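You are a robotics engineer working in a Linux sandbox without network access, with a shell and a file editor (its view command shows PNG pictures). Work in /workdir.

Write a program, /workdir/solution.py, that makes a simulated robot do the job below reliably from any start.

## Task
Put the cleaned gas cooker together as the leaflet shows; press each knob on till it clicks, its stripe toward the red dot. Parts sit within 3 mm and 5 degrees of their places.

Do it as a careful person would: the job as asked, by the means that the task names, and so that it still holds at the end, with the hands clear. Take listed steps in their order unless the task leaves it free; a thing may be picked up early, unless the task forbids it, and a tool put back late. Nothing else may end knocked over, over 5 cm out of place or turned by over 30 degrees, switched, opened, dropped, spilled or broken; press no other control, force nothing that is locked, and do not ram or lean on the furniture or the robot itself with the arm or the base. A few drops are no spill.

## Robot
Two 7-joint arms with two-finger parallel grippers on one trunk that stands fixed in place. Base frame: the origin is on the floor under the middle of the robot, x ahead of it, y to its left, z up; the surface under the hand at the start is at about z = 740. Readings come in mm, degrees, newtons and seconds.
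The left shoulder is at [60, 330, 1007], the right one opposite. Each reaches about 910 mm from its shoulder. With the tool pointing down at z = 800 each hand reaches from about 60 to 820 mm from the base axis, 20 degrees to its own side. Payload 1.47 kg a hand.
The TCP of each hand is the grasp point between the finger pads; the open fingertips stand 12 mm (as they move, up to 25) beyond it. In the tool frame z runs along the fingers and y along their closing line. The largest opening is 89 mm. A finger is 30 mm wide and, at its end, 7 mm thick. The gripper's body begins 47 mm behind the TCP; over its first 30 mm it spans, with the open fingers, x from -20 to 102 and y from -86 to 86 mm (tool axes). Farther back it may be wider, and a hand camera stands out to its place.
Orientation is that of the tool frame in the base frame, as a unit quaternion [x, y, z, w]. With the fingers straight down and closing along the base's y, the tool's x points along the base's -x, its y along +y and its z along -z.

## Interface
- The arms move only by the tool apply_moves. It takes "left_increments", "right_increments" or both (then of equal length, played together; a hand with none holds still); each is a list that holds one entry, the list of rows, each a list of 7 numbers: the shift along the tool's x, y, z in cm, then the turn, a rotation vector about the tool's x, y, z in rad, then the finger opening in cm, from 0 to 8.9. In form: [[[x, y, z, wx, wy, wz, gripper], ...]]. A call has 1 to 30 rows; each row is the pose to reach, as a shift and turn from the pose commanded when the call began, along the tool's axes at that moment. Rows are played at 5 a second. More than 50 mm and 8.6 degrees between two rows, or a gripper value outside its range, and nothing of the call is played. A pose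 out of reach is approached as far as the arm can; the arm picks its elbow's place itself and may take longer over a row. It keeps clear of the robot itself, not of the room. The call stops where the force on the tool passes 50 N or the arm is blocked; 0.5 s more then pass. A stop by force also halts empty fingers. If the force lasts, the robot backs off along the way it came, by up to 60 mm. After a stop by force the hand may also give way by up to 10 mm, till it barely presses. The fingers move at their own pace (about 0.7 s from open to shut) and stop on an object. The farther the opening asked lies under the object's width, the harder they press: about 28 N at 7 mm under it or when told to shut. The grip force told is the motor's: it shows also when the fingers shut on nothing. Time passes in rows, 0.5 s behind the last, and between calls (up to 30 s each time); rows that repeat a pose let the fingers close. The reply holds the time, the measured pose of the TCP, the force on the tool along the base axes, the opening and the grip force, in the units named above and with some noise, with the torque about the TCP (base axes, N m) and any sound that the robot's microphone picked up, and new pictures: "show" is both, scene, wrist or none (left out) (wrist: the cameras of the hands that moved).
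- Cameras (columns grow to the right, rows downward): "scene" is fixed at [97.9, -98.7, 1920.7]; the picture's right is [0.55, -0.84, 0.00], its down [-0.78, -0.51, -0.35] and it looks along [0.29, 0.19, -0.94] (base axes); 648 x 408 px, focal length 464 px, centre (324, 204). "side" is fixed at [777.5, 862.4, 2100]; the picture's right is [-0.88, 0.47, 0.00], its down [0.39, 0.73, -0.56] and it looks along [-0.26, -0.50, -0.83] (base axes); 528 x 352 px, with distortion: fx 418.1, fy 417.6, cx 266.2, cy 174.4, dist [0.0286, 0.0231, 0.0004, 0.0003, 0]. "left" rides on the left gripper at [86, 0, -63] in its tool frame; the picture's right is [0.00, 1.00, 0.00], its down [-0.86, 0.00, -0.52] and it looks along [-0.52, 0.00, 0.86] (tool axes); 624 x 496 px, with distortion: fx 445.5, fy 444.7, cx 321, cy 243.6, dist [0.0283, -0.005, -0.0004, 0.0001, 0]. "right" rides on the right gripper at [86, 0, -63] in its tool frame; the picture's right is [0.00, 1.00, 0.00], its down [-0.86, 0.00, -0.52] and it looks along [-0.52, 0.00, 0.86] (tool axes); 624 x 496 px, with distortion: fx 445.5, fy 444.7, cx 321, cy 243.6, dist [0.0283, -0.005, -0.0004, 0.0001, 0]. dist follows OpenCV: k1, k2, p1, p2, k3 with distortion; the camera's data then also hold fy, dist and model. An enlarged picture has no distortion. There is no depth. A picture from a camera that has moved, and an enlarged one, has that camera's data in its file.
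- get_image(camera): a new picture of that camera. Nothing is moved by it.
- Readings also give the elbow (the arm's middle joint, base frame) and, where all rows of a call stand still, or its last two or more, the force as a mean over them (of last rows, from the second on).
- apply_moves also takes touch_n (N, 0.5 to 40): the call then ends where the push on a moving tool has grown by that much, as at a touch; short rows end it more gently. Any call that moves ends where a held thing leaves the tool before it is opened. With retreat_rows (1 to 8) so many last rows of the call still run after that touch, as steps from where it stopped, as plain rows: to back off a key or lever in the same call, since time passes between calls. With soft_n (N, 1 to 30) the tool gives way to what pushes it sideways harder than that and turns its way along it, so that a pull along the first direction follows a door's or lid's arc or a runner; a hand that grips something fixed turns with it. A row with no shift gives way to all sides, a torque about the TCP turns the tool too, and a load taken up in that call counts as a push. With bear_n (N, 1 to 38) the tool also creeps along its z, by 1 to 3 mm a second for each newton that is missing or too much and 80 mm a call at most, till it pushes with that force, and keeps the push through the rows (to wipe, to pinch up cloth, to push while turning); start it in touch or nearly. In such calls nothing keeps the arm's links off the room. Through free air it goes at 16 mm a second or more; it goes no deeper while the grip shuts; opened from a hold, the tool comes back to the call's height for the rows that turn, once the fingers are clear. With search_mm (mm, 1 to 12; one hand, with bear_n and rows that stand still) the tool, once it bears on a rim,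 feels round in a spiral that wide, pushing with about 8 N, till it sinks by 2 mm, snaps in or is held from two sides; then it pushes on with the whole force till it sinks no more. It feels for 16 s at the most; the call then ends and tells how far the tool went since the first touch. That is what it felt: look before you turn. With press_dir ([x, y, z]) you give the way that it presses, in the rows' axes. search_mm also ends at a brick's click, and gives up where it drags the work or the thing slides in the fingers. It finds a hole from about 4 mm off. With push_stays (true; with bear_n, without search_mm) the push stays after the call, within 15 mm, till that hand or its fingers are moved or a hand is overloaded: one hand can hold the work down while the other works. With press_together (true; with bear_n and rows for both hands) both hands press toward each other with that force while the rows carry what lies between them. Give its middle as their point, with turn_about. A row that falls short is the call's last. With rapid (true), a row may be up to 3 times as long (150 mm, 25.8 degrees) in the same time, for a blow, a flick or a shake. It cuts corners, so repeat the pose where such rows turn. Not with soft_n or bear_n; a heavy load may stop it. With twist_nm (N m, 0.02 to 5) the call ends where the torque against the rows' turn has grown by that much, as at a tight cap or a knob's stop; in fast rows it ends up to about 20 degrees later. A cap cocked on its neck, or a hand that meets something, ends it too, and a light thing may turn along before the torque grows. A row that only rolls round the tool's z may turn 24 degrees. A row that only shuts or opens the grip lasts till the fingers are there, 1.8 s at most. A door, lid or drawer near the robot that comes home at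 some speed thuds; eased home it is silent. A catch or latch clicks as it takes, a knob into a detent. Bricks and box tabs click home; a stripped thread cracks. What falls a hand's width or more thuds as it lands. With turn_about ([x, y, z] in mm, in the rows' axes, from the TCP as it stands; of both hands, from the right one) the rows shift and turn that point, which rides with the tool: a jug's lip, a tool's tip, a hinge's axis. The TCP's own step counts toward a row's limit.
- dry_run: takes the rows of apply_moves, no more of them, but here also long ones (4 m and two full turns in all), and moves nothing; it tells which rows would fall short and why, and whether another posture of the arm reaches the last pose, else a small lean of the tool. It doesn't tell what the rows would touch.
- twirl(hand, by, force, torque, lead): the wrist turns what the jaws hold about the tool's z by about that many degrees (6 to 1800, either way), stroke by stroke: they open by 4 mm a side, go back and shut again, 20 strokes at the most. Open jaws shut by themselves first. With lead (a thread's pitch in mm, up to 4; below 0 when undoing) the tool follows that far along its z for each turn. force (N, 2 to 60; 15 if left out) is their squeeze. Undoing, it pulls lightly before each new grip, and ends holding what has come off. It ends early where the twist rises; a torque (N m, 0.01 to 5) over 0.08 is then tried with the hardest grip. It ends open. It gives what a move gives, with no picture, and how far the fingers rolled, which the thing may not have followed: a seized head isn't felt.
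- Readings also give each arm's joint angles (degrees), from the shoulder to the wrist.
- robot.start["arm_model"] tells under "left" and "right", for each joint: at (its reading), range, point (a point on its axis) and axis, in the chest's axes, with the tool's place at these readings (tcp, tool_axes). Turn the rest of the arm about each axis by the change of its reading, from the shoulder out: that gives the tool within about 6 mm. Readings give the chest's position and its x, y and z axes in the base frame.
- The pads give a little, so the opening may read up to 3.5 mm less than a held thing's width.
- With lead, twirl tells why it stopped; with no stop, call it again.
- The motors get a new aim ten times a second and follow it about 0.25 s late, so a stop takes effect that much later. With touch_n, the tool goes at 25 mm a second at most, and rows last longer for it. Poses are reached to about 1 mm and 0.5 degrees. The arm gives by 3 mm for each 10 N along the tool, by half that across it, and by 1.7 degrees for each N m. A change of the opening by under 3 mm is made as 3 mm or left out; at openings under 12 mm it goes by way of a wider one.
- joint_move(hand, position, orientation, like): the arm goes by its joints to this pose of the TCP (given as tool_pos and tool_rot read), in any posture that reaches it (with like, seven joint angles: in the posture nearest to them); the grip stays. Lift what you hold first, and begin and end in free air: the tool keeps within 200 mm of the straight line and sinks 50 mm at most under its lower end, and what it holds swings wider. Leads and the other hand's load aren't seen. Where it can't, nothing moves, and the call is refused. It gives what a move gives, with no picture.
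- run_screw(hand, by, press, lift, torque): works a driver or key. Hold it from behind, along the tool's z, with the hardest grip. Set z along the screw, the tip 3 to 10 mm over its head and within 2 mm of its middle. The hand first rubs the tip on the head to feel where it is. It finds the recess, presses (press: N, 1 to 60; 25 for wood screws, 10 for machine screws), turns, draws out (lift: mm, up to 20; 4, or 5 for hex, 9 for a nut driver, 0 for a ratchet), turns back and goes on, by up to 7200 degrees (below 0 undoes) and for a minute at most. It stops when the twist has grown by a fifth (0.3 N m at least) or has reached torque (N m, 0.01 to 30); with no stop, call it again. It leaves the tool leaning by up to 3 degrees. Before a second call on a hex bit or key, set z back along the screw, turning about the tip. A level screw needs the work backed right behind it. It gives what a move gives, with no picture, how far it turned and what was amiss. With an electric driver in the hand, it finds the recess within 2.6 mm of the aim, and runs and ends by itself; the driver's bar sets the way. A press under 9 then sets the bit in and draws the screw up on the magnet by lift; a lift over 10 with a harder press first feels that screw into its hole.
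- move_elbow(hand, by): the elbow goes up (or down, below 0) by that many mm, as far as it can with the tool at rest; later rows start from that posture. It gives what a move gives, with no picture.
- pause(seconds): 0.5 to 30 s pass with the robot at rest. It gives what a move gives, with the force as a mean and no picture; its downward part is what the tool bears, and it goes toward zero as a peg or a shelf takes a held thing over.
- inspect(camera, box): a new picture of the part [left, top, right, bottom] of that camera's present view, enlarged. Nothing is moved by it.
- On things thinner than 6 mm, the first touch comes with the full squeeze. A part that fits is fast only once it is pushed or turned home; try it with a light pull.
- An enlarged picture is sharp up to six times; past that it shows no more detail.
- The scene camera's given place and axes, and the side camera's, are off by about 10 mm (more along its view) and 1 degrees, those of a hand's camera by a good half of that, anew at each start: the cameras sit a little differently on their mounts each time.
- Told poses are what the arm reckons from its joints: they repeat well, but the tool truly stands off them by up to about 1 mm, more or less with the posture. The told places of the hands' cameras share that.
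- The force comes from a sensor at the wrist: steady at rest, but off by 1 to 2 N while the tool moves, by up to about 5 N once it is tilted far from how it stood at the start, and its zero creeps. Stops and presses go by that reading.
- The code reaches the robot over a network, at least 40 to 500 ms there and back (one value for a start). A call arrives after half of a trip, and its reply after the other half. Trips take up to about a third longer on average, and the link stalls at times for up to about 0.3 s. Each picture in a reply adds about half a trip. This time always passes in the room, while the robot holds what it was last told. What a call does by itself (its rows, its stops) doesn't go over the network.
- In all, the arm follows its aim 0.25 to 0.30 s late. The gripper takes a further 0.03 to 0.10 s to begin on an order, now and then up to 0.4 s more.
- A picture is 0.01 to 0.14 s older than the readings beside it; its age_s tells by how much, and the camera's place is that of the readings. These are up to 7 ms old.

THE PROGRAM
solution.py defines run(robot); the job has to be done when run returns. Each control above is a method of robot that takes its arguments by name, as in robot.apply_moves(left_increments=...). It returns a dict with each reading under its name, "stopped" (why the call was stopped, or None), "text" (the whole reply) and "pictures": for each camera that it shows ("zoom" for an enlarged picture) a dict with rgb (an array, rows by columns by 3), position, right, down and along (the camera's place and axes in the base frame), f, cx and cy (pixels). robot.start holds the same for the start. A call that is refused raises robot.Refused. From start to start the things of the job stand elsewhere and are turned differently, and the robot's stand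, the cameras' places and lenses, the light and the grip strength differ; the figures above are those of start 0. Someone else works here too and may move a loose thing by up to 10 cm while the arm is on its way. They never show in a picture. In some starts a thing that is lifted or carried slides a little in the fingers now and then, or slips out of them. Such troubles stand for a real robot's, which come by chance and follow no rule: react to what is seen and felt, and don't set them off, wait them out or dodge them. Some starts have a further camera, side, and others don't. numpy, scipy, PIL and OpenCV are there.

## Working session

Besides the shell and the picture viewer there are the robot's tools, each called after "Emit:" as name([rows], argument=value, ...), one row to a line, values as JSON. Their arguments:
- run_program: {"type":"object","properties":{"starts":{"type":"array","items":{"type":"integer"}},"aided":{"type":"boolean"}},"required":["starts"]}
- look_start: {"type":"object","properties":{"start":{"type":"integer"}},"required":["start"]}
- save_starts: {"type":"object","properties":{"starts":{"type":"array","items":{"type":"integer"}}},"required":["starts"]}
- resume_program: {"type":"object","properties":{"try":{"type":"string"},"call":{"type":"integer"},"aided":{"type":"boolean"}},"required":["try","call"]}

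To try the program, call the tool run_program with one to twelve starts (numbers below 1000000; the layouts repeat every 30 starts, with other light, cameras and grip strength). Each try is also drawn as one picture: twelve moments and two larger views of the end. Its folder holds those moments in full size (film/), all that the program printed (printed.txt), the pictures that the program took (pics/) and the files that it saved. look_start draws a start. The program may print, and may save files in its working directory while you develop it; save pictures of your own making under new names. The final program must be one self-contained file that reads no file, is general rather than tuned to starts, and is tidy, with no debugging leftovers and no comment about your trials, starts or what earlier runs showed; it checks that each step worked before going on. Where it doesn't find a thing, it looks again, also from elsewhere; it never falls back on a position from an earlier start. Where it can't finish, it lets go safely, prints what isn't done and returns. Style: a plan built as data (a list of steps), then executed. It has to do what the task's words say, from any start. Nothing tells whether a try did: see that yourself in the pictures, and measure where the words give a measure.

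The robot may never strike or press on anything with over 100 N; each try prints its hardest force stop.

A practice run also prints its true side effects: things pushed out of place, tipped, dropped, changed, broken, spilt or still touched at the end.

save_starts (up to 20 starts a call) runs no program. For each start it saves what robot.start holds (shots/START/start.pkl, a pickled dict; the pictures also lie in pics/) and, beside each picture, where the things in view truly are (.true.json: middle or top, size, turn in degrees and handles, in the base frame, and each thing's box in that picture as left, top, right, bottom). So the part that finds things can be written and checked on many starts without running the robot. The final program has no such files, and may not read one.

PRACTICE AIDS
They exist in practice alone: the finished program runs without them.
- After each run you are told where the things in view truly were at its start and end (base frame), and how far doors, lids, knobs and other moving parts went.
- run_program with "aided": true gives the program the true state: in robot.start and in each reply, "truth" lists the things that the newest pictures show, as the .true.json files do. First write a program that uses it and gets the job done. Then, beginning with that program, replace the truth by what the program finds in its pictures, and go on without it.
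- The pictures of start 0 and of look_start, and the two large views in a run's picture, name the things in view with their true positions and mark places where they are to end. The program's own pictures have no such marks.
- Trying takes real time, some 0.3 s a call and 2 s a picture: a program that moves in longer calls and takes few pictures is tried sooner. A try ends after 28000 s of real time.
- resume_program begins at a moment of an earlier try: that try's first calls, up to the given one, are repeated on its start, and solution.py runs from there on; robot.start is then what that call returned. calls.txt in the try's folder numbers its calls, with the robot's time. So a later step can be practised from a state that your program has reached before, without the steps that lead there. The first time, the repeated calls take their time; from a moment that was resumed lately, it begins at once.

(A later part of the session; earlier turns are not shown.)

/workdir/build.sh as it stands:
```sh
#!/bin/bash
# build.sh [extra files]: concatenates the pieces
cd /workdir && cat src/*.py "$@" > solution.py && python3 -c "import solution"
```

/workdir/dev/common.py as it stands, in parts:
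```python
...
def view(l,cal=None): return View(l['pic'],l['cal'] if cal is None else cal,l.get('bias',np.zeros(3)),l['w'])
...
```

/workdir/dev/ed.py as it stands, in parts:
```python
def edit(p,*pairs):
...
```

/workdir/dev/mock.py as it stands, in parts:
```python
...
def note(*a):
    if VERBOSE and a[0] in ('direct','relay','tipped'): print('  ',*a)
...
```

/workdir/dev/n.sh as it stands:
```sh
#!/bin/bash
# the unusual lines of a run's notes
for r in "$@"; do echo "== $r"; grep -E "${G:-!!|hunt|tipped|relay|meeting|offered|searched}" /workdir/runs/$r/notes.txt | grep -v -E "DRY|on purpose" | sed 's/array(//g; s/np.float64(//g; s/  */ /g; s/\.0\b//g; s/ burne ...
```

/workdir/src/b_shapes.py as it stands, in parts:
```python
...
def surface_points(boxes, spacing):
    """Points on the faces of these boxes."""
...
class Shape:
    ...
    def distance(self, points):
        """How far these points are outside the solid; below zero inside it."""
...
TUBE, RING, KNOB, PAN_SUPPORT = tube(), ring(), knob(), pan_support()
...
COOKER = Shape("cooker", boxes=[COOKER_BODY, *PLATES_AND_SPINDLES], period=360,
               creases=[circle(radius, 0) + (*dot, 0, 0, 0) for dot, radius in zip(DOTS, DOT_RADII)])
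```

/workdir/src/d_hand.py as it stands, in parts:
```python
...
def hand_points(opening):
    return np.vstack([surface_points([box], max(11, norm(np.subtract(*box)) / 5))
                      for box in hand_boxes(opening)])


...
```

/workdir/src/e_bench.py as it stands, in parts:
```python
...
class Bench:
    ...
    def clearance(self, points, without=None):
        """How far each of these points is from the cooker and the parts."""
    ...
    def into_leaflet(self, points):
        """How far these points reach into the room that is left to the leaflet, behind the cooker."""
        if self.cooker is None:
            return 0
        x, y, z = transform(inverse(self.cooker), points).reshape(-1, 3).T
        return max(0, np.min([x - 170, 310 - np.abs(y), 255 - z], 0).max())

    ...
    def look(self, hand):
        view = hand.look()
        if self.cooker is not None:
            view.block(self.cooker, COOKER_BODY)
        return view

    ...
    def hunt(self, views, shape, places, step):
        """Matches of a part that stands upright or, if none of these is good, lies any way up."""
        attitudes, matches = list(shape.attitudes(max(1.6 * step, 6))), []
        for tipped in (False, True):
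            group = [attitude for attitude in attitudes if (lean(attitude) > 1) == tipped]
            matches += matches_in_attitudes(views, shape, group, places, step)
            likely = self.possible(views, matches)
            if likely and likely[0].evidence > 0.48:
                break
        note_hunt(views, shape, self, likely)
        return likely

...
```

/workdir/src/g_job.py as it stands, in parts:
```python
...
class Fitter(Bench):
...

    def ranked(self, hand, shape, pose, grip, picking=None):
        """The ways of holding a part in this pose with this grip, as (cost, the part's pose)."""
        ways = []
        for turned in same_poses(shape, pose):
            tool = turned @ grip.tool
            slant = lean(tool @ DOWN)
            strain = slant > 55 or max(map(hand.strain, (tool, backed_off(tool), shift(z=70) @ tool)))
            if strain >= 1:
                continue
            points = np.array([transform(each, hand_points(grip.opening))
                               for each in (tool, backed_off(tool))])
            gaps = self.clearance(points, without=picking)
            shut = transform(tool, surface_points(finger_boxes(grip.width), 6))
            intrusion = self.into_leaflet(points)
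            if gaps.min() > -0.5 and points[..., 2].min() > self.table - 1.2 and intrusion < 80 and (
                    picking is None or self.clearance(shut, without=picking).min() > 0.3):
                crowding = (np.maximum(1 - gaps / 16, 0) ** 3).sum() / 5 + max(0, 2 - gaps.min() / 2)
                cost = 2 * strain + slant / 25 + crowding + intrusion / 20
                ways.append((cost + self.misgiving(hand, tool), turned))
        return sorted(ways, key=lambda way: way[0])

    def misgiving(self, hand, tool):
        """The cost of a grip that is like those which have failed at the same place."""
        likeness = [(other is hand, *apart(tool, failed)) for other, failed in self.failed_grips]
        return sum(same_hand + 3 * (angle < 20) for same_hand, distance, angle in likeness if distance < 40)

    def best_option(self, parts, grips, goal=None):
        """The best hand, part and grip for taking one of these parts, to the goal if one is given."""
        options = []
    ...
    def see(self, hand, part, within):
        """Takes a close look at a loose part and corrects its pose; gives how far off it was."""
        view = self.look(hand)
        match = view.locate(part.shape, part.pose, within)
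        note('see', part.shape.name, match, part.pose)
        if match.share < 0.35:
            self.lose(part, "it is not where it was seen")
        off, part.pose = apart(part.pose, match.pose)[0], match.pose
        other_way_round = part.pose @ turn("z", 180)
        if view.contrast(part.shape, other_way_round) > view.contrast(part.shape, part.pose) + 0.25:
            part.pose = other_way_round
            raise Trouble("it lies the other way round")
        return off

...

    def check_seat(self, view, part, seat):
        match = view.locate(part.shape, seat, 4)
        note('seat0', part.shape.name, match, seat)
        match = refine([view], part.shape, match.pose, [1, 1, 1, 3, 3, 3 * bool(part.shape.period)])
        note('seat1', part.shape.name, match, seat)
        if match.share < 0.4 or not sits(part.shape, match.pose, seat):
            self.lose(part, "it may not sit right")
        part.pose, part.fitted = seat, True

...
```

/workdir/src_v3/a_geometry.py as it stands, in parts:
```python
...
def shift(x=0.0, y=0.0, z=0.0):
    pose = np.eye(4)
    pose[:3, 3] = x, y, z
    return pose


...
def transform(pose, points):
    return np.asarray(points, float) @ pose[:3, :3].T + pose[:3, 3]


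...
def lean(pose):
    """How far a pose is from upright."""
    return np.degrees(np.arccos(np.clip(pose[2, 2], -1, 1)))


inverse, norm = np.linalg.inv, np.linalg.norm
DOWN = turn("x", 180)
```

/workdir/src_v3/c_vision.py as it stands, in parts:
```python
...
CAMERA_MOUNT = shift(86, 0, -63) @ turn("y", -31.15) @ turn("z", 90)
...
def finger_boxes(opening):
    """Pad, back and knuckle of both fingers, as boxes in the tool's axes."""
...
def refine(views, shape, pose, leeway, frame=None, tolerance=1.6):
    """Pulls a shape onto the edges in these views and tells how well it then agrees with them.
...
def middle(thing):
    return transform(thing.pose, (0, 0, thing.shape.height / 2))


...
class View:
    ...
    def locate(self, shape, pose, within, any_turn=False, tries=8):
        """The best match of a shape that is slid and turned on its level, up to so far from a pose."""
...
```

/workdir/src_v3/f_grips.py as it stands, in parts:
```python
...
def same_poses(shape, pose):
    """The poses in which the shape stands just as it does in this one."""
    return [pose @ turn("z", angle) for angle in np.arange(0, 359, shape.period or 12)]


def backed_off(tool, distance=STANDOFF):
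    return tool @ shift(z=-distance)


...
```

Emit:
run_program(starts=[49,60,61,62,63,64,65,66], aided=true)

```text
start 49: the program ran to its end; ended at 940 s after 438 calls; force stops 0; side effects: none; picture: runs/024_start49/film.png
truly, at the start (base frame, mm): small drip bowl middle [430.0, 402.0, 747.0], turned -86.0 degrees; brass mixing tube middle [320.0, 349.0, 756.0], turned 122.0 degrees; small burner crown middle [529.0, -359.0, 753.0], turned -83.0 degrees; small burner cap middle [435.0, -450.0, 748.0], turned 50.0 degrees; pan support middle [756.0, 506.0, 770.0], turned 5.0 degrees; chrome knob ring middle [365.0, 231.0, 744.0], turned -150.0 degrees; large drip bowl middle [461.0, -233.0, 747.0], turned -84.0 degrees; brass mixing tube middle [393.0, 85.0, 756.0], turned -162.0 degrees; large burner crown middle [470.0, 515.0, 753.0], turned -56.0 degrees; large burner cap middle [571.0, 662.0, 748.0], turned -115.0 degrees; pan support middle [694.0, -262.0, 770.0], turned -160.0 degrees; chrome knob ring middle [364.0, -38.0, 744.0], turned -35.0 degrees; gas knob middle [340.0, 145.0, 753.0], turned -161.0 degrees; gas knob middle [333.0, 36.0, 753.0], turned -98.0 degrees; two-ring gas cooker middle [555.0, 100.0, 782.0], turned -90.0 degrees
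truly, at the end (base frame, mm): small drip bowl middle [574.0, 200.0, 813.0], turned -122.0 degrees; brass mixing tube middle [573.0, 200.0, 824.0], turned 110.0 degrees; small burner crown middle [573.0, 201.0, 830.0], turned -26.0 degrees; small burner cap middle [574.0, 201.0, 844.0], turned 110.0 degrees; pan support middle [573.0, 200.0, 832.0], turned 0.0 degrees; chrome knob ring middle [461.0, 200.0, 806.0], turned -163.0 degrees; large drip bowl middle [573.0, 1.0, 813.0], turned -60.0 degrees; brass mixing tube middle [572.0, 0.0, 824.0], turned 175.0 degrees; large burner crown middle [572.0, 1.0, 830.0], turned -113.0 degrees; large burner cap middle [573.0, 1.0, 844.0], turned 173.0 degrees; pan support middle [572.0, -1.0, 832.0], turned 180.0 degrees; chrome knob ring middle [461.0, 0.0, 806.0], turned 1.0 degrees; gas knob middle [461.0, 200.0, 824.0], turned -90.0 degrees; gas knob middle [461.0, 0.0, 824.0], turned -90.0 degrees
large drip bowl: it is not where it was seen
cpu 84 pictures 92

start 60: the program ran to its end; ended at 920 s after 451 calls; force stops 0; side effects: none; picture: runs/024_start60/film.png
truly, at the start (base frame, mm): small drip bowl middle [495.0, 347.0, 747.0], turned -126.0 degrees; brass mixing tube middle [382.0, 255.0, 756.0], turned 70.0 degrees; small burner crown middle [542.0, -425.0, 753.0], turned 146.0 degrees; small burner cap middle [381.0, -400.0, 748.0], turned -67.0 degrees; pan support middle [738.0, 374.0, 770.0], turned 72.0 degrees; chrome knob ring middle [371.0, 144.0, 744.0], turned -14.0 degrees; large drip bowl middle [420.0, -262.0, 747.0], turned -128.0 degrees; brass mixing tube middle [348.0, -127.0, 756.0], turned 137.0 degrees; large burner crown middle [478.0, 570.0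, 753.0], turned 82.0 degrees; large burner cap middle [391.0, 613.0, 748.0], turned 156.0 degrees; pan support middle [702.0, -338.0, 770.0], turned -28.0 degrees; chrome knob ring middle [370.0, -68.0, 744.0], turned -90.0 degrees; gas knob middle [374.0, 80.0, 753.0], turned -1.0 degrees; gas knob middle [368.0, -5.0, 753.0], turned 7.0 degrees; two-ring gas cooker middle [555.0, 50.0, 782.0], turned -90.0 degrees
truly, at the end (base frame, mm): small drip bowl middle [573.0, 149.0, 813.0], turned -162.0 degrees; brass mixing tube middle [573.0, 149.0, 824.0], turned 57.0 degrees; small burner crown middle [573.0, 150.0, 830.0], turned -167.0 degrees; small burner cap middle [573.0, 150.0, 844.0], turned -7.0 degrees; pan support middle [572.0, 150.0, 832.0], turned 90.0 degrees; chrome knob ring middle [460.0, 151.0, 806.0], turned 4.0 degrees; large drip bowl middle [573.0, -51.0, 813.0], turned -105.0 degrees; brass mixing tube middle [572.0, -50.0, 824.0], turned 128.0 degrees; large burner crown middle [572.0, -50.0, 830.0], turned 20.0 degrees; large burner cap middle [573.0, -50.0, 844.0], turned 84.0 degrees; pan support middle [573.0, -50.0, 832.0], turned 0.0 degrees; chrome knob ring middle [460.0, -50.0, 806.0], turned -126.0 degrees; gas knob middle [461.0, 150.0, 824.0], turned -90.0 degrees; gas knob middle [460.0, -50.0, 824.0], turned -90.0 degrees
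mixing tube: stopped in row 4 (right hand): the held thing left the tool; the commanded pose is now the measured one
cpu 89 pictures 93

start 61: the program ran to its end; ended at 831 s after 446 calls; force stops 0; side effects: none; picture: runs/024_start61/film.png
truly, at the start (base frame, mm): small drip bowl middle [554.0, 423.0, 747.0], turned -124.0 degrees; brass mixing tube middle [433.0, 307.0, 756.0], turned 22.0 degrees; small burner crown middle [637.0, -416.0, 753.0], turned 170.0 degrees; small burner cap middle [416.0, -394.0, 748.0], turned -57.0 degrees; pan support middle [790.0, 427.0, 770.0], turned 104.0 degrees; chrome knob ring middle [412.0, 226.0, 744.0], turned -92.0 degrees; large drip bowl middle [465.0, -198.0, 747.0], turned -63.0 degrees; brass mixing tube middle [427.0, -80.0, 756.0], turned 105.0 degrees; large burner crown middle [553.0, 562.0, 753.0], turned -83.0 degrees; large burner cap middle [433.0, 555.0, 748.0], turned -64.0 degrees; pan support middle [753.0, -242.0, 770.0], turned -23.0 degrees; chrome knob ring middle [411.0, -13.0, 744.0], turned -85.0 degrees; gas knob middle [414.0, 146.0, 753.0], turned -174.0 degrees; gas knob middle [440.0, 90.0, 753.0], turned 1.0 degrees; two-ring gas cooker middle [605.0, 100.0, 782.0], turned -90.0 degrees
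truly, at the end (base frame, mm): small drip bowl middle [623.0, 200.0, 813.0], turned -148.0 degrees; brass mixing tube middle [623.0, 200.0, 824.0], turned 9.0 degrees; small burner crown middle [623.0, 200.0, 830.0], turned -155.0 degrees; small burner cap middle [623.0, 201.0, 844.0], turned 112.0 degrees; pan support middle [623.0, 200.0, 832.0], turned 90.0 degrees; chrome knob ring middle [510.0, 200.0, 806.0], turned -68.0 degrees; large drip bowl middle [623.0, 0.0, 813.0], turned -50.0 degrees; brass mixing tube middle [623.0, 1.0, 824.0], turned 118.0 degrees; large burner crown middle [623.0, 0.0, 830.0], turned -146.0 degrees; large burner cap middle [623.0, 0.0, 844.0], turned -135.0 degrees; pan support middle [622.0, -1.0, 832.0], turned 0.0 degrees; chrome knob ring middle [511.0, 0.0, 806.0], turned -52.0 degrees; gas knob middle [511.0, 200.0, 824.0], turned -90.0 degrees; gas knob middle [511.0, 0.0, 824.0], turned -90.0 degrees
small burner crown: it is not where it was seen
cpu 98 pictures 92

start 62: the program ran to its end; ended at 911 s after 400 calls; force stops 0; side effects: none; picture: runs/024_start62/film.png
truly, at the start (base frame, mm): small drip bowl middle [469.0, 324.0, 747.0], turned 97.0 degrees; brass mixing tube middle [356.0, -65.0, 756.0], turned -86.0 degrees; small burner crown middle [517.0, -486.0, 753.0], turned -92.0 degrees; small burner cap middle [412.0, -413.0, 748.0], turned -151.0 degrees; pan support middle [657.0, 394.0, 770.0], turned -116.0 degrees; chrome knob ring middle [351.0, 217.0, 744.0], turned 142.0 degrees; large drip bowl middle [403.0, -267.0, 747.0], turned 96.0 degrees; brass mixing tube middle [376.0, -131.0, 756.0], turned 125.0 degrees; large burner crown middle [488.0, 491.0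, 753.0], turned -24.0 degrees; large burner cap middle [357.0, 584.0, 748.0], turned 132.0 degrees; pan support middle [627.0, -341.0, 770.0], turned -163.0 degrees; chrome knob ring middle [342.0, -10.0, 744.0], turned -3.0 degrees; gas knob middle [320.0, 76.0, 753.0], turned -79.0 degrees; gas knob middle [380.0, 71.0, 753.0], turned -128.0 degrees; two-ring gas cooker middle [555.0, 50.0, 782.0], turned -90.0 degrees
truly, at the end (base frame, mm): small drip bowl middle [573.0, 150.0, 813.0], turned 61.0 degrees; brass mixing tube middle [574.0, 150.0, 824.0], turned -63.0 degrees; small burner crown middle [573.0, 151.0, 830.0], turned -38.0 degrees; small burner cap middle [573.0, 151.0, 844.0], turned -90.0 degrees; pan support middle [574.0, 151.0, 832.0], turned -90.0 degrees; chrome knob ring middle [461.0, 150.0, 806.0], turned 154.0 degrees; large drip bowl middle [574.0, -49.0, 813.0], turned 120.0 degrees; brass mixing tube middle [574.0, -50.0, 824.0], turned 113.0 degrees; large burner crown middle [574.0, -50.0, 830.0], turned -78.0 degrees; large burner cap middle [574.0, -50.0, 844.0], turned 61.0 degrees; pan support middle [572.0, -49.0, 832.0], turned -180.0 degrees; chrome knob ring middle [461.0, -49.0, 806.0], turned -39.0 degrees; gas knob middle [461.0, -50.0, 824.0], turned -90.0 degrees; gas knob middle [461.0, 150.0, 824.0], turned -90.0 degrees
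cpu 80 pictures 82

start 63: the program ran to its end; ended at 890 s after 434 calls; force stops 0; side effects: none; picture: runs/024_start63/film.png
truly, at the start (base frame, mm): small drip bowl middle [491.0, 355.0, 747.0], turned 84.0 degrees; brass mixing tube middle [444.0, 242.0, 756.0], turned -88.0 degrees; small burner crown middle [488.0, -490.0, 753.0], turned 144.0 degrees; small burner cap middle [640.0, -409.0, 748.0], turned -63.0 degrees; pan support middle [707.0, 377.0, 770.0], turned -117.0 degrees; chrome knob ring middle [450.0, 187.0, 744.0], turned -177.0 degrees; large drip bowl middle [541.0, -255.0, 747.0], turned -19.0 degrees; brass mixing tube middle [555.0, -423.0, 756.0], turned 106.0 degrees; large burner crown middle [489.0, 506.0, 753.0], turned 106.0 degrees; large burner cap middle [586.0, 529.0, 748.0], turned 172.0 degrees; pan support middle [783.0, -308.0, 770.0], turned -90.0 degrees; chrome knob ring middle [472.0, -64.0, 744.0], turned -122.0 degrees; gas knob middle [453.0, 94.0, 753.0], turned -176.0 degrees; gas knob middle [450.0, 31.0, 753.0], turned 96.0 degrees
truly, at the end (base frame, mm): small drip bowl middle [673.0, 150.0, 813.0], turned 47.0 degrees; brass mixing tube middle [674.0, -50.0, 824.0], turned -161.0 degrees; small burner crown middle [674.0, 150.0, 830.0], turned -155.0 degrees; small burner cap middle [673.0, 151.0, 844.0], turned 105.0 degrees; pan support middle [674.0, 149.0, 832.0], turned -90.0 degrees; chrome knob ring middle [561.0, 151.0, 806.0], turned -152.0 degrees; large drip bowl middle [674.0, -49.0, 813.0], turned 5.0 degrees; brass mixing tube middle [674.0, 151.0, 824.0], turned 155.0 degrees; large burner crown middle [674.0, -50.0, 830.0], turned 45.0 degrees;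 large burner cap middle [673.0, -50.0, 844.0], turned 112.0 degrees; pan support middle [673.0, -50.0, 832.0], turned -90.0 degrees; chrome knob ring middle [562.0, -50.0, 806.0], turned -147.0 degrees; gas knob middle [561.0, 150.0, 824.0], turned -90.0 degrees; gas knob middle [561.0, -50.0, 824.0], turned -90.0 degrees
large burner cap: it may not sit right
cpu 134 pictures 91

start 64: the program ran to its end; ended at 1094 s after 507 calls; force stops 0; side effects: none; picture: runs/024_start64/film.png
truly, at the start (base frame, mm): small drip bowl middle [438.0, 445.0, 747.0], turned 88.0 degrees; brass mixing tube middle [431.0, 346.0, 756.0], turned -107.0 degrees; small burner crown middle [500.0, -301.0, 753.0], turned 49.0 degrees; small burner cap middle [588.0, -329.0, 748.0], turned -158.0 degrees; pan support middle [681.0, 505.0, 770.0], turned 172.0 degrees; chrome knob ring middle [430.0, 258.0, 744.0], turned -105.0 degrees; large drip bowl middle [469.0, -135.0, 747.0], turned -85.0 degrees; brass mixing tube middle [382.0, -236.0, 756.0], turned 126.0 degrees; large burner crown middle [521.0, 574.0, 753.0], turned -99.0 degrees; large burner cap middle [420.0, 630.0, 748.0], turned -51.0 degrees; pan support middle [750.0, -227.0, 770.0], turned -157.0 degrees; chrome knob ring middle [412.0, 5.0, 744.0], turned -113.0 degrees; gas knob middle [436.0, 182.0, 753.0], turned -156.0 degrees; gas knob middle [417.0, 106.0, 753.0], turned -27.0 degrees; two-ring gas cooker middle [605.0, 150.0, 782.0], turned -90.0 degrees
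truly, at the end (base frame, mm): small drip bowl middle [624.0, 250.0, 813.0], turned 52.0 degrees; brass mixing tube middle [624.0, 50.0, 824.0], turned -130.0 degrees; small burner crown middle [624.0, 250.0, 830.0], turned 89.0 degrees; small burner cap middle [623.0, 250.0, 844.0], turned -94.0 degrees; pan support middle [624.0, 250.0, 832.0], turned -180.0 degrees; chrome knob ring middle [510.0, 250.0, 806.0], turned -142.0 degrees; large drip bowl middle [622.0, 50.0, 813.0], turned -72.0 degrees; brass mixing tube middle [623.0, 250.0, 824.0], turned 175.0 degrees; large burner crown middle [623.0, 50.0, 830.0], turned -147.0 degrees; large burner cap middle [623.0, 50.0, 844.0], turned -111.0 degrees; pan support middle [623.0, 51.0, 832.0], turned -180.0 degrees; chrome knob ring middle [511.0, 49.0, 806.0], turned -84.0 degrees; gas knob middle [511.0, 250.0, 824.0], turned -90.0 degrees; gas knob middle [511.0, 50.0, 824.0], turned -90.0 degrees
mixing tube: stopped in row 4 (left hand): the held thing left the tool; the commanded pose is now the measured one
small burner cap: stopped in row 11 (right hand): the held thing left the tool; the commanded pose is now the measured one
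knob ring: stopped in row 13 (left hand): the held thing left the tool; the commanded pose is now the measured one
cpu 135 pictures 104

start 65: the program ran to its end; ended at 1036 s after 489 calls; force stops 0; side effects: none; picture: runs/024_start65/film.png
truly, at the start (base frame, mm): small drip bowl middle [373.0, 374.0, 747.0], turned -91.0 degrees; brass mixing tube middle [565.0, 301.0, 756.0], turned -174.0 degrees; small burner crown middle [416.0, -417.0, 753.0], turned -77.0 degrees; small burner cap middle [387.0, -504.0, 748.0], turned 160.0 degrees; pan support middle [724.0, 413.0, 770.0], turned -179.0 degrees; chrome knob ring middle [384.0, 92.0, 744.0], turned -89.0 degrees; large drip bowl middle [452.0, -298.0, 747.0], turned -96.0 degrees; brass mixing tube middle [679.0, -192.0, 756.0], turned 90.0 degrees; large burner crown middle [558.0, 465.0, 753.0], turned 162.0 degrees; large burner cap middle [371.0, 523.0, 748.0], turned 18.0 degrees; pan support middle [634.0, -376.0, 770.0], turned -88.0 degrees; chrome knob ring middle [370.0, -87.0, 744.0], turned -126.0 degrees; gas knob middle [349.0, -6.0, 753.0], turned -100.0 degrees; gas knob middle [360.0, 264.0, 753.0], turned -90.0 degrees; two-ring gas cooker middle [555.0, 50.0, 782.0], turned -90.0 degrees
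truly, at the end (base frame, mm): small drip bowl middle [573.0, 150.0, 813.0], turned -127.0 degrees; brass mixing tube middle [573.0, 150.0, 824.0], turned 161.0 degrees; small burner crown middle [573.0, 151.0, 830.0], turned -26.0 degrees; small burner cap middle [573.0, 151.0, 844.0], turned -128.0 degrees; pan support middle [573.0, 150.0, 832.0], turned 180.0 degrees; chrome knob ring middle [461.0, 149.0, 806.0], turned 66.0 degrees; large drip bowl middle [574.0, -50.0, 813.0], turned -108.0 degrees; brass mixing tube middle [573.0, -50.0, 824.0], turned 174.0 degrees; large burner crown middle [573.0, -50.0, 830.0], turned 112.0 degrees; large burner cap middle [574.0, -50.0, 844.0], turned -41.0 degrees; pan support middle [573.0, -50.0, 832.0], turned -90.0 degrees; chrome knob ring middle [461.0, -51.0, 806.0], turned -115.0 degrees; gas knob middle [461.0, -50.0, 824.0], turned -90.0 degrees; gas knob middle [461.0, 150.0, 824.0], turned -90.0 degrees
large burner cap: it is not where it was seen
knob ring: it is not where it was seen
knob ring: it is not where it was seen
cpu 127 pictures 106

start 66: the program ran to its end; ended at 996 s after 467 calls; force stops 0; side effects: none; picture: runs/024_start66/film.png
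truly, at the start (base frame, mm): small drip bowl middle [349.0, 444.0, 747.0], turned 35.0 degrees; brass mixing tube middle [239.0, 285.0, 756.0], turned -56.0 degrees; small burner crown middle [319.0, -303.0, 753.0], turned 4.0 degrees; small burner cap middle [401.0, -421.0, 748.0], turned -85.0 degrees; pan support middle [601.0, 445.0, 770.0], turned 37.0 degrees; chrome knob ring middle [263.0, 218.0, 744.0], turned -102.0 degrees; large drip bowl middle [352.0, -179.0, 747.0], turned -87.0 degrees; brass mixing tube middle [241.0, -143.0, 756.0], turned 179.0 degrees; large burner crown middle [392.0, 581.0, 753.0], turned -72.0 degrees; large burner cap middle [274.0, 600.0, 748.0], turned -113.0 degrees; pan support middle [556.0, -263.0, 770.0], turned -123.0 degrees; chrome knob ring middle [275.0, -41.0, 744.0], turned -115.0 degrees; gas knob middle [256.0, 142.0, 753.0], turned -171.0 degrees; gas knob middle [250.0, 74.0, 753.0], turned -39.0 degrees; two-ring gas cooker middle [455.0, 100.0, 782.0], turned -90.0 degrees; gas cooker leaflet middle [777.0, 67.0, 873.0], turned -89.0 degrees
truly, at the end (base frame, mm): small drip bowl middle [474.0, 200.0, 813.0], turned -1.0 degrees; brass mixing tube middle [474.0, 200.0, 824.0], turned -56.0 degrees; small burner crown middle [473.0, 200.0, 830.0], turned 52.0 degrees; small burner cap middle [473.0, 200.0, 844.0], turned -25.0 degrees; pan support middle [473.0, 201.0, 832.0], turned 0.0 degrees; chrome knob ring middle [362.0, 200.0, 806.0], turned -78.0 degrees; large drip bowl middle [472.0, 1.0, 813.0], turned -97.0 degrees; brass mixing tube middle [473.0, 0.0, 824.0], turned 167.0 degrees; large burner crown middle [474.0, 0.0, 830.0], turned -146.0 degrees; large burner cap middle [474.0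, 0.0, 844.0], turned 163.0 degrees; pan support middle [473.0, 1.0, 832.0], turned 90.0 degrees; chrome knob ring middle [361.0, 0.0, 806.0], turned -103.0 degrees; gas knob middle [361.0, 200.0, 824.0], turned -90.0 degrees; gas knob middle [361.0, 0.0, 824.0], turned -90.0 degrees
pan support: it is not where it was seen
knob ring: it is not where it was seen
cpu 429 pictures 97
```

```bash
cd /workdir && G='!!|hunt|tipped|follow|searched' dev/n.sh 024_start63 024_start64 024_start65 024_start66; grep -h -B2 "may not sit" runs/024_start63/notes.txt; grep -h -B1 "ring: it is not" runs/024_start6[56]/notes.txt; grep -h follow runs/024_start{49,60,61,62}/notes.txt
```

```text
== 024_start63
[56] !! large cap: it may not sit right
[57] follow cooker share 0.74 seen 1.00 [0.2 0.1 0. 0. 0. 0. ]
[59] hunt large cap [673.9 -49.2 770.1] scan [[674. -50. 843.] l1 e0.32] truth [[673, -50, 844]]
[62] hunt large cap [674.5 -49.5 842.9] examine [[675. -49. 842.] l0 e0.51] truth [[673, -50, 844]]
[90] !! cpu 134 pictures 91
== 024_start64
[32] !! mixing tube: stopped in row 4 (left hand): the held thing left the tool; the commanded pose is now the measured one
[33] follow cooker share 0.88 seen 1.00 [0.1 0.3 0. 0. 0. 0. ]
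[35] hunt mixing tube [437.8 337.6 770.1] scan [[431. 347. 756.] l0 e0.66] truth [[431, 346, 756], [382, -236, 756]]
[38] hunt mixing tube [431.4 346.6 756.5] examine [[431. 347. 756.] l0 e0.68] truth [[431, 346, 756], [382, -236, 756]]
[57] !! small cap: stopped in row 11 (right hand): the held thing left the tool; the commanded pose is now the measured one
[58] follow cooker share 0.90 seen 1.00 [ 0. -0.1 0. 0. 0. -0. ]
[60] hunt small cap [ 559.7 -140.1 770.1] scan [[ 564. -178. 748.] l7 e0.41] truth [[563, -178, 748]]
[63] hunt small cap [ 563.7 -177.5 748. ] examine [[ 564. -178. 747.] l0 e0.58] truth [[563, -178, 748]]
[81] !! knob ring: stopped in row 13 (left hand): the held thing left the tool; the commanded pose is now the measured one
[82] follow cooker share 0.87 seen 1.00 [-0. 0.1 0. 0. 0. 0. ]
[84] hunt knob ring [511.5 50.3 770.1] scan [[511. 50. 806.] l1 e0.58] truth [[430, 258, 744], [511, 49, 806]]
[87] hunt knob ring [511.4 49.9 805.7] examine [[512. 50. 806.] l0 e0.60] truth [[430, 258, 744], [511, 49, 806]]
[103] !! cpu 135 pictures 104
== 024_start65
[50] !! large cap: it is not where it was seen
[51] follow cooker share 0.85 seen 1.00 [ 0. -0.3 0. 0. 0. -0. ]
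[53] hunt large cap [370.9 522.3 770.1] scan [[437. 464. 748.] l2 e0.57] truth [[437, 465, 748]]
[56] hunt large cap [436.9 463.8 748.5] examine [[437. 464. 747.] l0 e0.59] truth [[437, 465, 748]]
[74] !! knob ring: it is not where it was seen
[75] follow cooker share 0.83 seen 1.00 [-0.1 -0.1 0. 0. 0. -0. ]
[77] hunt knob ring [383.8 90.9 770.1] scan [[383. 90. 745.] l7 e0.39] truth [[384, 92, 744], [461, -51, 806]]
[80] hunt knob ring [382.9 90.4 744.6] examine [[383. 91. 744.] l0 e0.61] truth [[384, 92, 744], [461, -51, 806]]
[82] !! knob ring: it is not where it was seen
[83] follow cooker share 0.83 seen 1.00 [ 0.2 -0. 0. 0. 0. 0. ]
[85] hunt knob ring [383.1 90.9 770.1] scan [[383. 91. 745.] l7 e0.44] truth [[384, 92, 744], [461, -51, 806]]
[88] hunt knob ring [382.9 90.5 745.1] examine [[383. 91. 744.] l0 e0.63] truth [[384, 92, 744], [461, -51, 806]]
[105] !! cpu 127 pictures 106
== 024_start66
[58] !! pan support: it is not where it was seen
[59] follow cooker share 0.81 seen 1.00 [-0.1 0.1 0. 0. 0. 0. ]
[61] hunt pan support [ 555.3 -264.1 770.4] scan [[ 625. -260. 770.] l0 e0.62] truth [[473, 201, 832], [625, -260, 770]]
[64] hunt pan support [ 624.6 -260.1 770. ] examine [[ 625. -260. 770.] l0 e0.46] truth [[473, 201, 832], [625, -260, 770]]
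[70] !! knob ring: it is not where it was seen
[71] follow cooker share 0.81 seen 1.00 [ 0.2 -0.1 0. 0. 0. 0. ]
[73] hunt knob ring [275.3 -41.7 770.4] scan [[274. -42. 744.] l5 e0.39] truth [[263, 218, 744], [275, -41, 744]]
[76] hunt knob ring [274. -42. 744.] examine [[275. -42. 745.] l1 e0.61] truth [[263, 218, 744], [275, -41, 744]]
[96] !! cpu 429 pictures 97
[56] seat0 large burner cap share 0.60 seen 1.00 [ 0.6  0.1  0.   0.   0.  -0. ]
[56] seat1 large burner cap share 0.56 seen 1.00 [-0.1  0.3 -1.8  1.7  4.6 -0. ]
[56] !! large burner cap: it may not sit right
[74] see knob ring share 0.00 seen 0.00 [-3.5 -5.3  0.   0.   0.   0. ]
[74] !! knob ring: it is not where it was seen
--
[82] see knob ring share 0.00 seen 0.00 [-5.3 -3.5  0.  -0.  -0.  -0. ]
[82] !! knob ring: it is not where it was seen
--
[70] see knob ring share 0.27 seen 0.05 [-6.6  2.5  0.   0.   0.   0. ]
[70] !! knob ring: it is not where it was seen
[27] follow cooker share 0.84 seen 1.00 [ 0.1 -0.1  0.   0.   0.  -0. ]
[51] follow cooker share 0.86 seen 1.00 [-0.3 -0.2  0.   0.   0.  -0.1]
[32] follow cooker share 0.73 seen 1.00 [-0.2 -0.2  0.   0.   0.  -0. ]
[52] follow cooker share 0.75 seen 1.00 [-0.4  0.3  0.   0.   0.  -0.1]
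[43] follow cooker share 0.80 seen 1.00 [-0.2  0.1  0.   0.   0.   0. ]
```

```bash
cd /workdir/dev && python3 - <<'E'
from ed import edit
edit('src/g_job.py',
(('    def ranked','    def misgiving'),'''    def ranked(self, hand, shape, pose, grip, picking=None):
        """The ways of holding a part in this pose with this grip, as (cost, the part's pose)."""
        ways = []
        for turned in same_poses(shape, pose):
            tool = turned @ grip.tool
            slant = lean(tool @ DOWN)
            strain = slant > 55 or max(map(hand.strain, (tool, backed_off(tool), shift(z=70) @ tool)))
            if strain < 1:
                cost = 2 * strain + slant / 25 + self.crowding(tool, grip, picking)
                ways += [(cost + self.misgiving(hand, tool), turned)] * (cost < np.inf)
        return sorted(ways, key=lambda way: way[0])

    def crowding(self, tool, grip, picking):
        """The cost of what is near the hand at this pose, or in the way of its camera."""
        points = np.array([transform(each, hand_points(grip.opening)) for each in (tool, backed_off(tool))])
        gaps, intrusion = self.clearance(points, without=picking), self.into_leaflet(points)
        if gaps.min() < -0.5 or points[..., 2].min() < self.table - 1.2 or intrusion > 80:
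            return np.inf
        cost = (np.maximum(1 - gaps / 16, 0) ** 3).sum() / 5 + max(0, 2 - gaps.min() / 2) + intrusion / 20
        if picking is None:
            return cost
        shut = transform(tool, surface_points(finger_boxes(grip.width), 6))
        if self.clearance(shut, without=picking).min() < 0.3:
            return np.inf
        sight = np.linspace((backed_off(tool) @ CAMERA_MOUNT)[:3, 3], middle(picking), 12)[:9]
        return cost + max(0, 10 - COOKER.distance(transform(inverse(self.cooker), sight)).min()) / 2

'''),
('''        view = self.look(hand)
        match = view.locate(part.shape, part.pose, within)
''','''        view = self.look(hand)
        if refine([view], part.shape, part.pose, np.zeros(6)).seen < 0.3:
            return 0
        match = view.locate(part.shape, part.pose, within)
'''),
(('    def check_seat','        if match.share < 0.4 or'),'''    def check_seat(self, view, part, seat):
        level = view.locate(part.shape, seat, 4)
        note('seat0', part.shape.name, level, seat)
        tilted = refine([view], part.shape, level.pose, [1, 1, 1, 3, 3, 3 * bool(part.shape.period)])
        note('seat1', part.shape.name, tilted, seat)
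        match = tilted if tilted.share > level.share + 0.06 else level
'''))
edit('src/e_bench.py',("likely[0].evidence > 0.48:","likely[0].evidence > (0.38 if shape is PAN_SUPPORT else 0.48):"))
edit('src/g_job.py',('''                ways += [(cost + self.misgiving(hand, tool), turned)] * (cost < np.inf)
        return sorted(ways, key=lambda way: way[0])''','''                ways.append((cost + self.misgiving(hand, tool), turned))
        return sorted((way for way in ways if way[0] < np.inf), key=lambda way: way[0])'''))
E
cat t11.py | head -40; cat inject.py short.py
```

```text
# best match near a given spot: t11.py RUN i,j shape x y z
from common import *
run,idx,s=sys.argv[1],eval(sys.argv[2]),eval(sys.argv[3]);spot=np.array(sys.argv[4:7],float);L=load(run)
vs=[view(L[i]) for i in idx];ck=true_cooker(int(run.split('start')[1]))
for v in vs: v.block(ck,COOKER_BODY)
ms=matches_in_attitudes(vs,s,list(s.attitudes(6)),lambda a:spot+grid(span(2.5,2.5),span(2.5,2.5),span(2.5,2.5)),2.5)
ms.sort(key=lambda m:-m.evidence)
for m in ms[:3]: print(middle(m),m.pose[:3,2],round(m.share,2),round(m.evidence,2),[round(firmness([v],m),2) for v in vs])
m=ms[0];ims=[];k=3 if s.radius<40 else 1
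for v in vs:
    c=v.project(middle(m)).astype(int)*k;a=draw(v,[m],k,edges=True);ims.append(cv2.copyMakeBorder(a,200,200,200,200,0)[c[1]:c[1]+400,c[0]:c[0]+400] if k>1 else a)
mont(ims,len(ims),sys.argv[7],0.9 if k>1 else 0.77)

# ---- practice only: lets go of the part at a random moment of a carry
INJECT = dict(p=0.6, only=None, most=1)
_rng = np.random.default_rng(int(__import__('time').time()))
_count = {}
_go = Bench.go
def _go_drop(self, hand, goals, load=None):
    if load is None or _rng.random() > INJECT['p'] or (INJECT['only'] and load.shape.name.split()[-1] not in INJECT['only']) or _count.get(STEP[0], 0) >= INJECT['most']:
        return _go(self, hand, goals, load)
    _count[STEP[0]] = _count.get(STEP[0], 0) + 1
    for goal in goals:
        poses = self.route(hand, goal, load)
        if poses: break
    rows = subdivide([hand.pose, *poses], 30)
    k = int(_rng.integers(2, max(3, len(rows))))
    rows = rows[:k + 2]
    if len(rows) > 30:
        hand.play(rows[:-30]); rows = rows[-30:]
    inc = hand._increments(rows)
    for row in list(inc.values())[0][0][-2:]: row[6] = (self.grip.width + 6) / 10
    hand._read(hand.robot.apply_moves(**inc))
    hand.opening = -10
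    raise Trouble('let go on purpose')
Bench.go = _go_drop
STEP = [None]
_fit = Fitter.fit
def _fit2(self, step, *a):
    STEP[0] = step
    return _fit(self, step, *a)
Fitter.fit = _fit2

# ---- practice only: a short search, and on with the next step
_find_again = Bench.find_again
def _short(self, shape, last_seen):
    n = [0]; scan = self.scan
    def limited(*a):
        n[0] += 1
        if n[0] > 4: raise Trouble('enough')
        return scan(*a)
    self.scan = limited
    try: return _find_again(self, shape, last_seen)
    finally: del self.scan
Bench.find_again = _short
ATTEMPTS = 6
def run(robot):
    fitter = Fitter(robot)
    fitter.get_to_know([step.shape for step in PLAN])
    failed = set()
    for step in PLAN:
        if step.x == BURNER_X and step.shape is not PAN_SUPPORT and (step.burner, step.x) in failed or step.x == SPINDLE_X and (step.burner, step.x) in failed: continue
        if not fitter.fit(step):
            print('Not done', step.shape.name, step.burner); failed.add((step.burner, step.x))
    if not failed: print('last checks', [fitter.still_holds(step) for step in LAST_CHECKS])
    fitter.stand_clear()
```

```bash
cd /workdir && ./build.sh dev/short.py dev/inject.py dev/rec.py
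```

```text
(no output)
```

Emit:
run_program(starts=[5,6,7,9], aided=true)

```text
start 5: the program ran to its end; ended at 2010 s after 913 calls; force stops 0; side effects: none; picture: runs/025_start5/film.png
truly, at the start (base frame, mm): small drip bowl middle [373.0, 374.0, 747.0], turned -91.0 degrees; brass mixing tube middle [565.0, 301.0, 756.0], turned -174.0 degrees; small burner crown middle [416.0, -417.0, 753.0], turned -77.0 degrees; small burner cap middle [387.0, -504.0, 748.0], turned 160.0 degrees; pan support middle [724.0, 413.0, 770.0], turned -179.0 degrees; chrome knob ring middle [384.0, 92.0, 744.0], turned -89.0 degrees; large drip bowl middle [452.0, -298.0, 747.0], turned -96.0 degrees; brass mixing tube middle [679.0, -192.0, 756.0], turned 90.0 degrees; large burner crown middle [558.0, 465.0, 753.0], turned 162.0 degrees; large burner cap middle [371.0, 523.0, 748.0], turned 18.0 degrees; pan support middle [634.0, -376.0, 770.0], turned -88.0 degrees; chrome knob ring middle [370.0, -87.0, 744.0], turned -126.0 degrees; gas knob middle [349.0, -6.0, 753.0], turned -100.0 degrees; gas knob middle [360.0, 264.0, 753.0], turned -90.0 degrees; two-ring gas cooker middle [555.0, 50.0, 782.0], turned -90.0 degrees
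truly, at the end (base frame, mm): small drip bowl middle [572.0, 150.0, 813.0], turned -126.0 degrees; brass mixing tube middle [572.0, 150.0, 824.0], turned 79.0 degrees; small burner crown middle [572.0, 150.0, 830.0], turned -80.0 degrees; small burner cap middle [572.0, 150.0, 844.0], turned 171.0 degrees; pan support middle [572.0, 151.0, 832.0], turned -180.0 degrees; chrome knob ring middle [462.0, -50.0, 806.0], turned 115.0 degrees; large drip bowl middle [574.0, -49.0, 813.0], turned -23.0 degrees; brass mixing tube middle [573.0, -49.0, 824.0], turned 173.0 degrees; large burner crown middle [573.0, -50.0, 830.0], turned 45.0 degrees; large burner cap middle [573.0, -51.0, 844.0], turned -39.0 degrees; pan support middle [574.0, -50.0, 832.0], turned -90.0 degrees; chrome knob ring middle [460.0, 150.0, 806.0], turned 140.0 degrees; gas knob middle [461.0, -50.0, 824.0], turned -90.0 degrees; gas knob middle [460.0, 150.0, 824.0], turned -90.0 degrees
large drip bowl: let go on purpose
mixing tube: let go on purpose
large burner crown: let go on purpose
small burner crown: let go on purpose
small burner cap: let go on purpose
small burner cap: stopped in row 6 (left hand): the held thing left the tool; the commanded pose is now the measured one
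large burner cap: let go on purpose
large burner cap: it is not where it was seen
pan support: let go on purpose
pan support: let go on purpose
knob ring: let go on purpose
knob ring: let go on purpose
last checks [True, True, True, True]
cpu 660 pictures 191

start 6: the program ran to its end; ended at 1396 s after 671 calls; force stops 0; side effects: none; picture: runs/025_start6/film.png
truly, at the start (base frame, mm): small drip bowl middle [350.0, 444.0, 747.0], turned 35.0 degrees; brass mixing tube middle [239.0, 285.0, 756.0], turned -56.0 degrees; small burner crown middle [319.0, -303.0, 753.0], turned 4.0 degrees; small burner cap middle [401.0, -422.0, 748.0], turned -85.0 degrees; pan support middle [601.0, 444.0, 770.0], turned 37.0 degrees; chrome knob ring middle [263.0, 218.0, 744.0], turned -102.0 degrees; large drip bowl middle [352.0, -179.0, 747.0], turned -87.0 degrees; brass mixing tube middle [241.0, -143.0, 756.0], turned 179.0 degrees; large burner crown middle [392.0, 581.0, 753.0], turned -72.0 degrees; large burner cap middle [275.0, 600.0, 748.0], turned -113.0 degrees; pan support middle [556.0, -263.0, 770.0], turned -123.0 degrees; chrome knob ring middle [275.0, -41.0, 744.0], turned -115.0 degrees; gas knob middle [256.0, 142.0, 753.0], turned -171.0 degrees; gas knob middle [250.0, 74.0, 753.0], turned -39.0 degrees; two-ring gas cooker middle [455.0, 100.0, 782.0], turned -90.0 degrees; gas cooker leaflet middle [777.0, 67.0, 873.0], turned -89.0 degrees
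truly, at the end (base frame, mm): small drip bowl middle [474.0, 200.0, 813.0], turned -1.0 degrees; brass mixing tube middle [473.0, 0.0, 824.0], turned -80.0 degrees; small burner crown middle [473.0, 200.0, 830.0], turned 52.0 degrees; small burner cap middle [472.0, 200.0, 844.0], turned -31.0 degrees; pan support middle [474.0, 200.0, 832.0], turned 0.0 degrees; chrome knob ring middle [361.0, 200.0, 806.0], turned -77.0 degrees; large drip bowl middle [473.0, 0.0, 813.0], turned -99.0 degrees; brass mixing tube middle [473.0, 200.0, 824.0], turned -151.0 degrees; large burner crown middle [473.0, 1.0, 830.0], turned -146.0 degrees; large burner cap middle [474.0, 0.0, 844.0], turned 166.0 degrees; pan support middle [473.0, 0.0, 832.0], turned -90.0 degrees; chrome knob ring middle [360.0, 0.0, 806.0], turned -98.0 degrees; gas knob middle [361.0, 200.0, 824.0], turned -90.0 degrees; gas knob middle [361.0, 0.0, 824.0], turned -90.0 degrees
mixing tube: let go on purpose
mixing tube: let go on purpose
large burner cap: let go on purpose
pan support: let go on purpose
knob ring: let go on purpose
knob: let go on purpose
last checks [True, True, True, True]
cpu 633 pictures 140

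start 7: the program ran to its end; ended at 1671 s after 765 calls; force stops 1, the hardest at 50 N; side effects: none; picture: runs/025_start7/film.png
truly, at the start (base frame, mm): small drip bowl middle [410.0, 400.0, 747.0], turned -90.0 degrees; brass mixing tube middle [352.0, 278.0, 756.0], turned -2.0 degrees; small burner crown middle [533.0, -158.0, 753.0], turned 66.0 degrees; small burner cap middle [478.0, -403.0, 748.0], turned 139.0 degrees; pan support middle [708.0, 484.0, 770.0], turned 71.0 degrees; chrome knob ring middle [381.0, 211.0, 744.0], turned -122.0 degrees; large drip bowl middle [386.0, -216.0, 747.0], turned 96.0 degrees; brass mixing tube middle [381.0, -100.0, 756.0], turned 111.0 degrees; large burner crown middle [373.0, 515.0, 753.0], turned 153.0 degrees; large burner cap middle [528.0, 392.0, 748.0], turned 43.0 degrees; pan support middle [705.0, -269.0, 770.0], turned -138.0 degrees; chrome knob ring middle [362.0, -8.0, 744.0], turned -72.0 degrees; gas knob middle [360.0, 111.0, 753.0], turned -160.0 degrees; gas knob middle [320.0, 397.0, 753.0], turned 169.0 degrees; two-ring gas cooker middle [555.0, 100.0, 782.0], turned -90.0 degrees
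truly, at the end (base frame, mm): small drip bowl middle [572.0, 200.0, 813.0], turned -125.0 degrees; brass mixing tube middle [573.0, 200.0, 824.0], turned 4.0 degrees; small burner crown middle [573.0, 200.0, 830.0], turned 103.0 degrees; small burner cap middle [573.0, 200.0, 844.0], turned -75.0 degrees; pan support middle [573.0, 200.0, 832.0], turned 90.0 degrees; chrome knob ring middle [462.0, -1.0, 806.0], turned 22.0 degrees; large drip bowl middle [573.0, 0.0, 813.0], turned 9.0 degrees; brass mixing tube middle [573.0, 1.0, 824.0], turned 111.0 degrees; large burner crown middle [573.0, 0.0, 830.0], turned 89.0 degrees; large burner cap middle [573.0, 0.0, 844.0], turned -123.0 degrees; pan support middle [573.0, 1.0, 832.0], turned -180.0 degrees; chrome knob ring middle [460.0, 200.0, 806.0], turned 6.0 degrees; gas knob middle [461.0, 200.0, 824.0], turned -90.0 degrees; gas knob middle [461.0, 0.0, 824.0], turned -90.0 degrees
large drip bowl: let go on purpose
mixing tube: let go on purpose
small burner cap: let go on purpose
large burner cap: let go on purpose
pan support: let go on purpose
pan support: let go on purpose
knob ring: let go on purpose
knob ring: let go on purpose
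knob: let go on purpose
last checks [True, True, True, True]
cpu 744 pictures 165

start 9: the program ran to its end; ended at 1500 s after 720 calls; force stops 0; side effects: none; picture: runs/025_start9/film.png
truly, at the start (base frame, mm): small drip bowl middle [341.0, 474.0, 747.0], turned -109.0 degrees; brass mixing tube middle [393.0, 612.0, 756.0], turned 128.0 degrees; small burner crown middle [382.0, -410.0, 753.0], turned -177.0 degrees; small burner cap middle [354.0, -258.0, 748.0], turned -165.0 degrees; pan support middle [606.0, 575.0, 770.0], turned -34.0 degrees; chrome knob ring middle [313.0, 195.0, 744.0], turned -6.0 degrees; large drip bowl middle [360.0, -150.0, 747.0], turned -90.0 degrees; brass mixing tube middle [276.0, -51.0, 756.0], turned -50.0 degrees; large burner crown middle [600.0, 401.0, 753.0], turned -99.0 degrees; large burner cap middle [306.0, 665.0, 748.0], turned -148.0 degrees; pan support middle [515.0, -244.0, 770.0], turned 90.0 degrees; chrome knob ring middle [326.0, 42.0, 744.0], turned -165.0 degrees; gas knob middle [338.0, -45.0, 753.0], turned 152.0 degrees; gas knob middle [299.0, 110.0, 753.0], turned -7.0 degrees; two-ring gas cooker middle [505.0, 150.0, 782.0], turned -90.0 degrees
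truly, at the end (base frame, mm): small drip bowl middle [523.0, 250.0, 813.0], turned -146.0 degrees; brass mixing tube middle [523.0, 49.0, 824.0], turned 57.0 degrees; small burner crown middle [524.0, 250.0, 830.0], turned -167.0 degrees; small burner cap middle [524.0, 250.0, 844.0], turned -117.0 degrees; pan support middle [523.0, 249.0, 832.0], turned -90.0 degrees; chrome knob ring middle [412.0, 250.0, 806.0], turned 5.0 degrees; large drip bowl middle [523.0, 50.0, 813.0], turned -114.0 degrees; brass mixing tube middle [523.0, 250.0, 824.0], turned 6.0 degrees; large burner crown middle [523.0, 50.0, 830.0], turned -169.0 degrees; large burner cap middle [524.0, 50.0, 844.0], turned 66.0 degrees; pan support middle [523.0, 50.0, 832.0], turned 90.0 degrees; chrome knob ring middle [411.0, 51.0, 806.0], turned -89.0 degrees; gas knob middle [411.0, 50.0, 824.0], turned -90.0 degrees; gas knob middle [411.0, 250.0, 824.0], turned -90.0 degrees
mixing tube: let go on purpose
mixing tube: let go on purpose
large burner crown: let go on purpose
large burner cap: let go on purpose
pan support: let go on purpose
knob ring: it is not where it was seen
knob ring: let go on purpose
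knob: it is not where it was seen
knob: let go on purpose
last checks [True, True, True, True]
cpu 225 pictures 154
```

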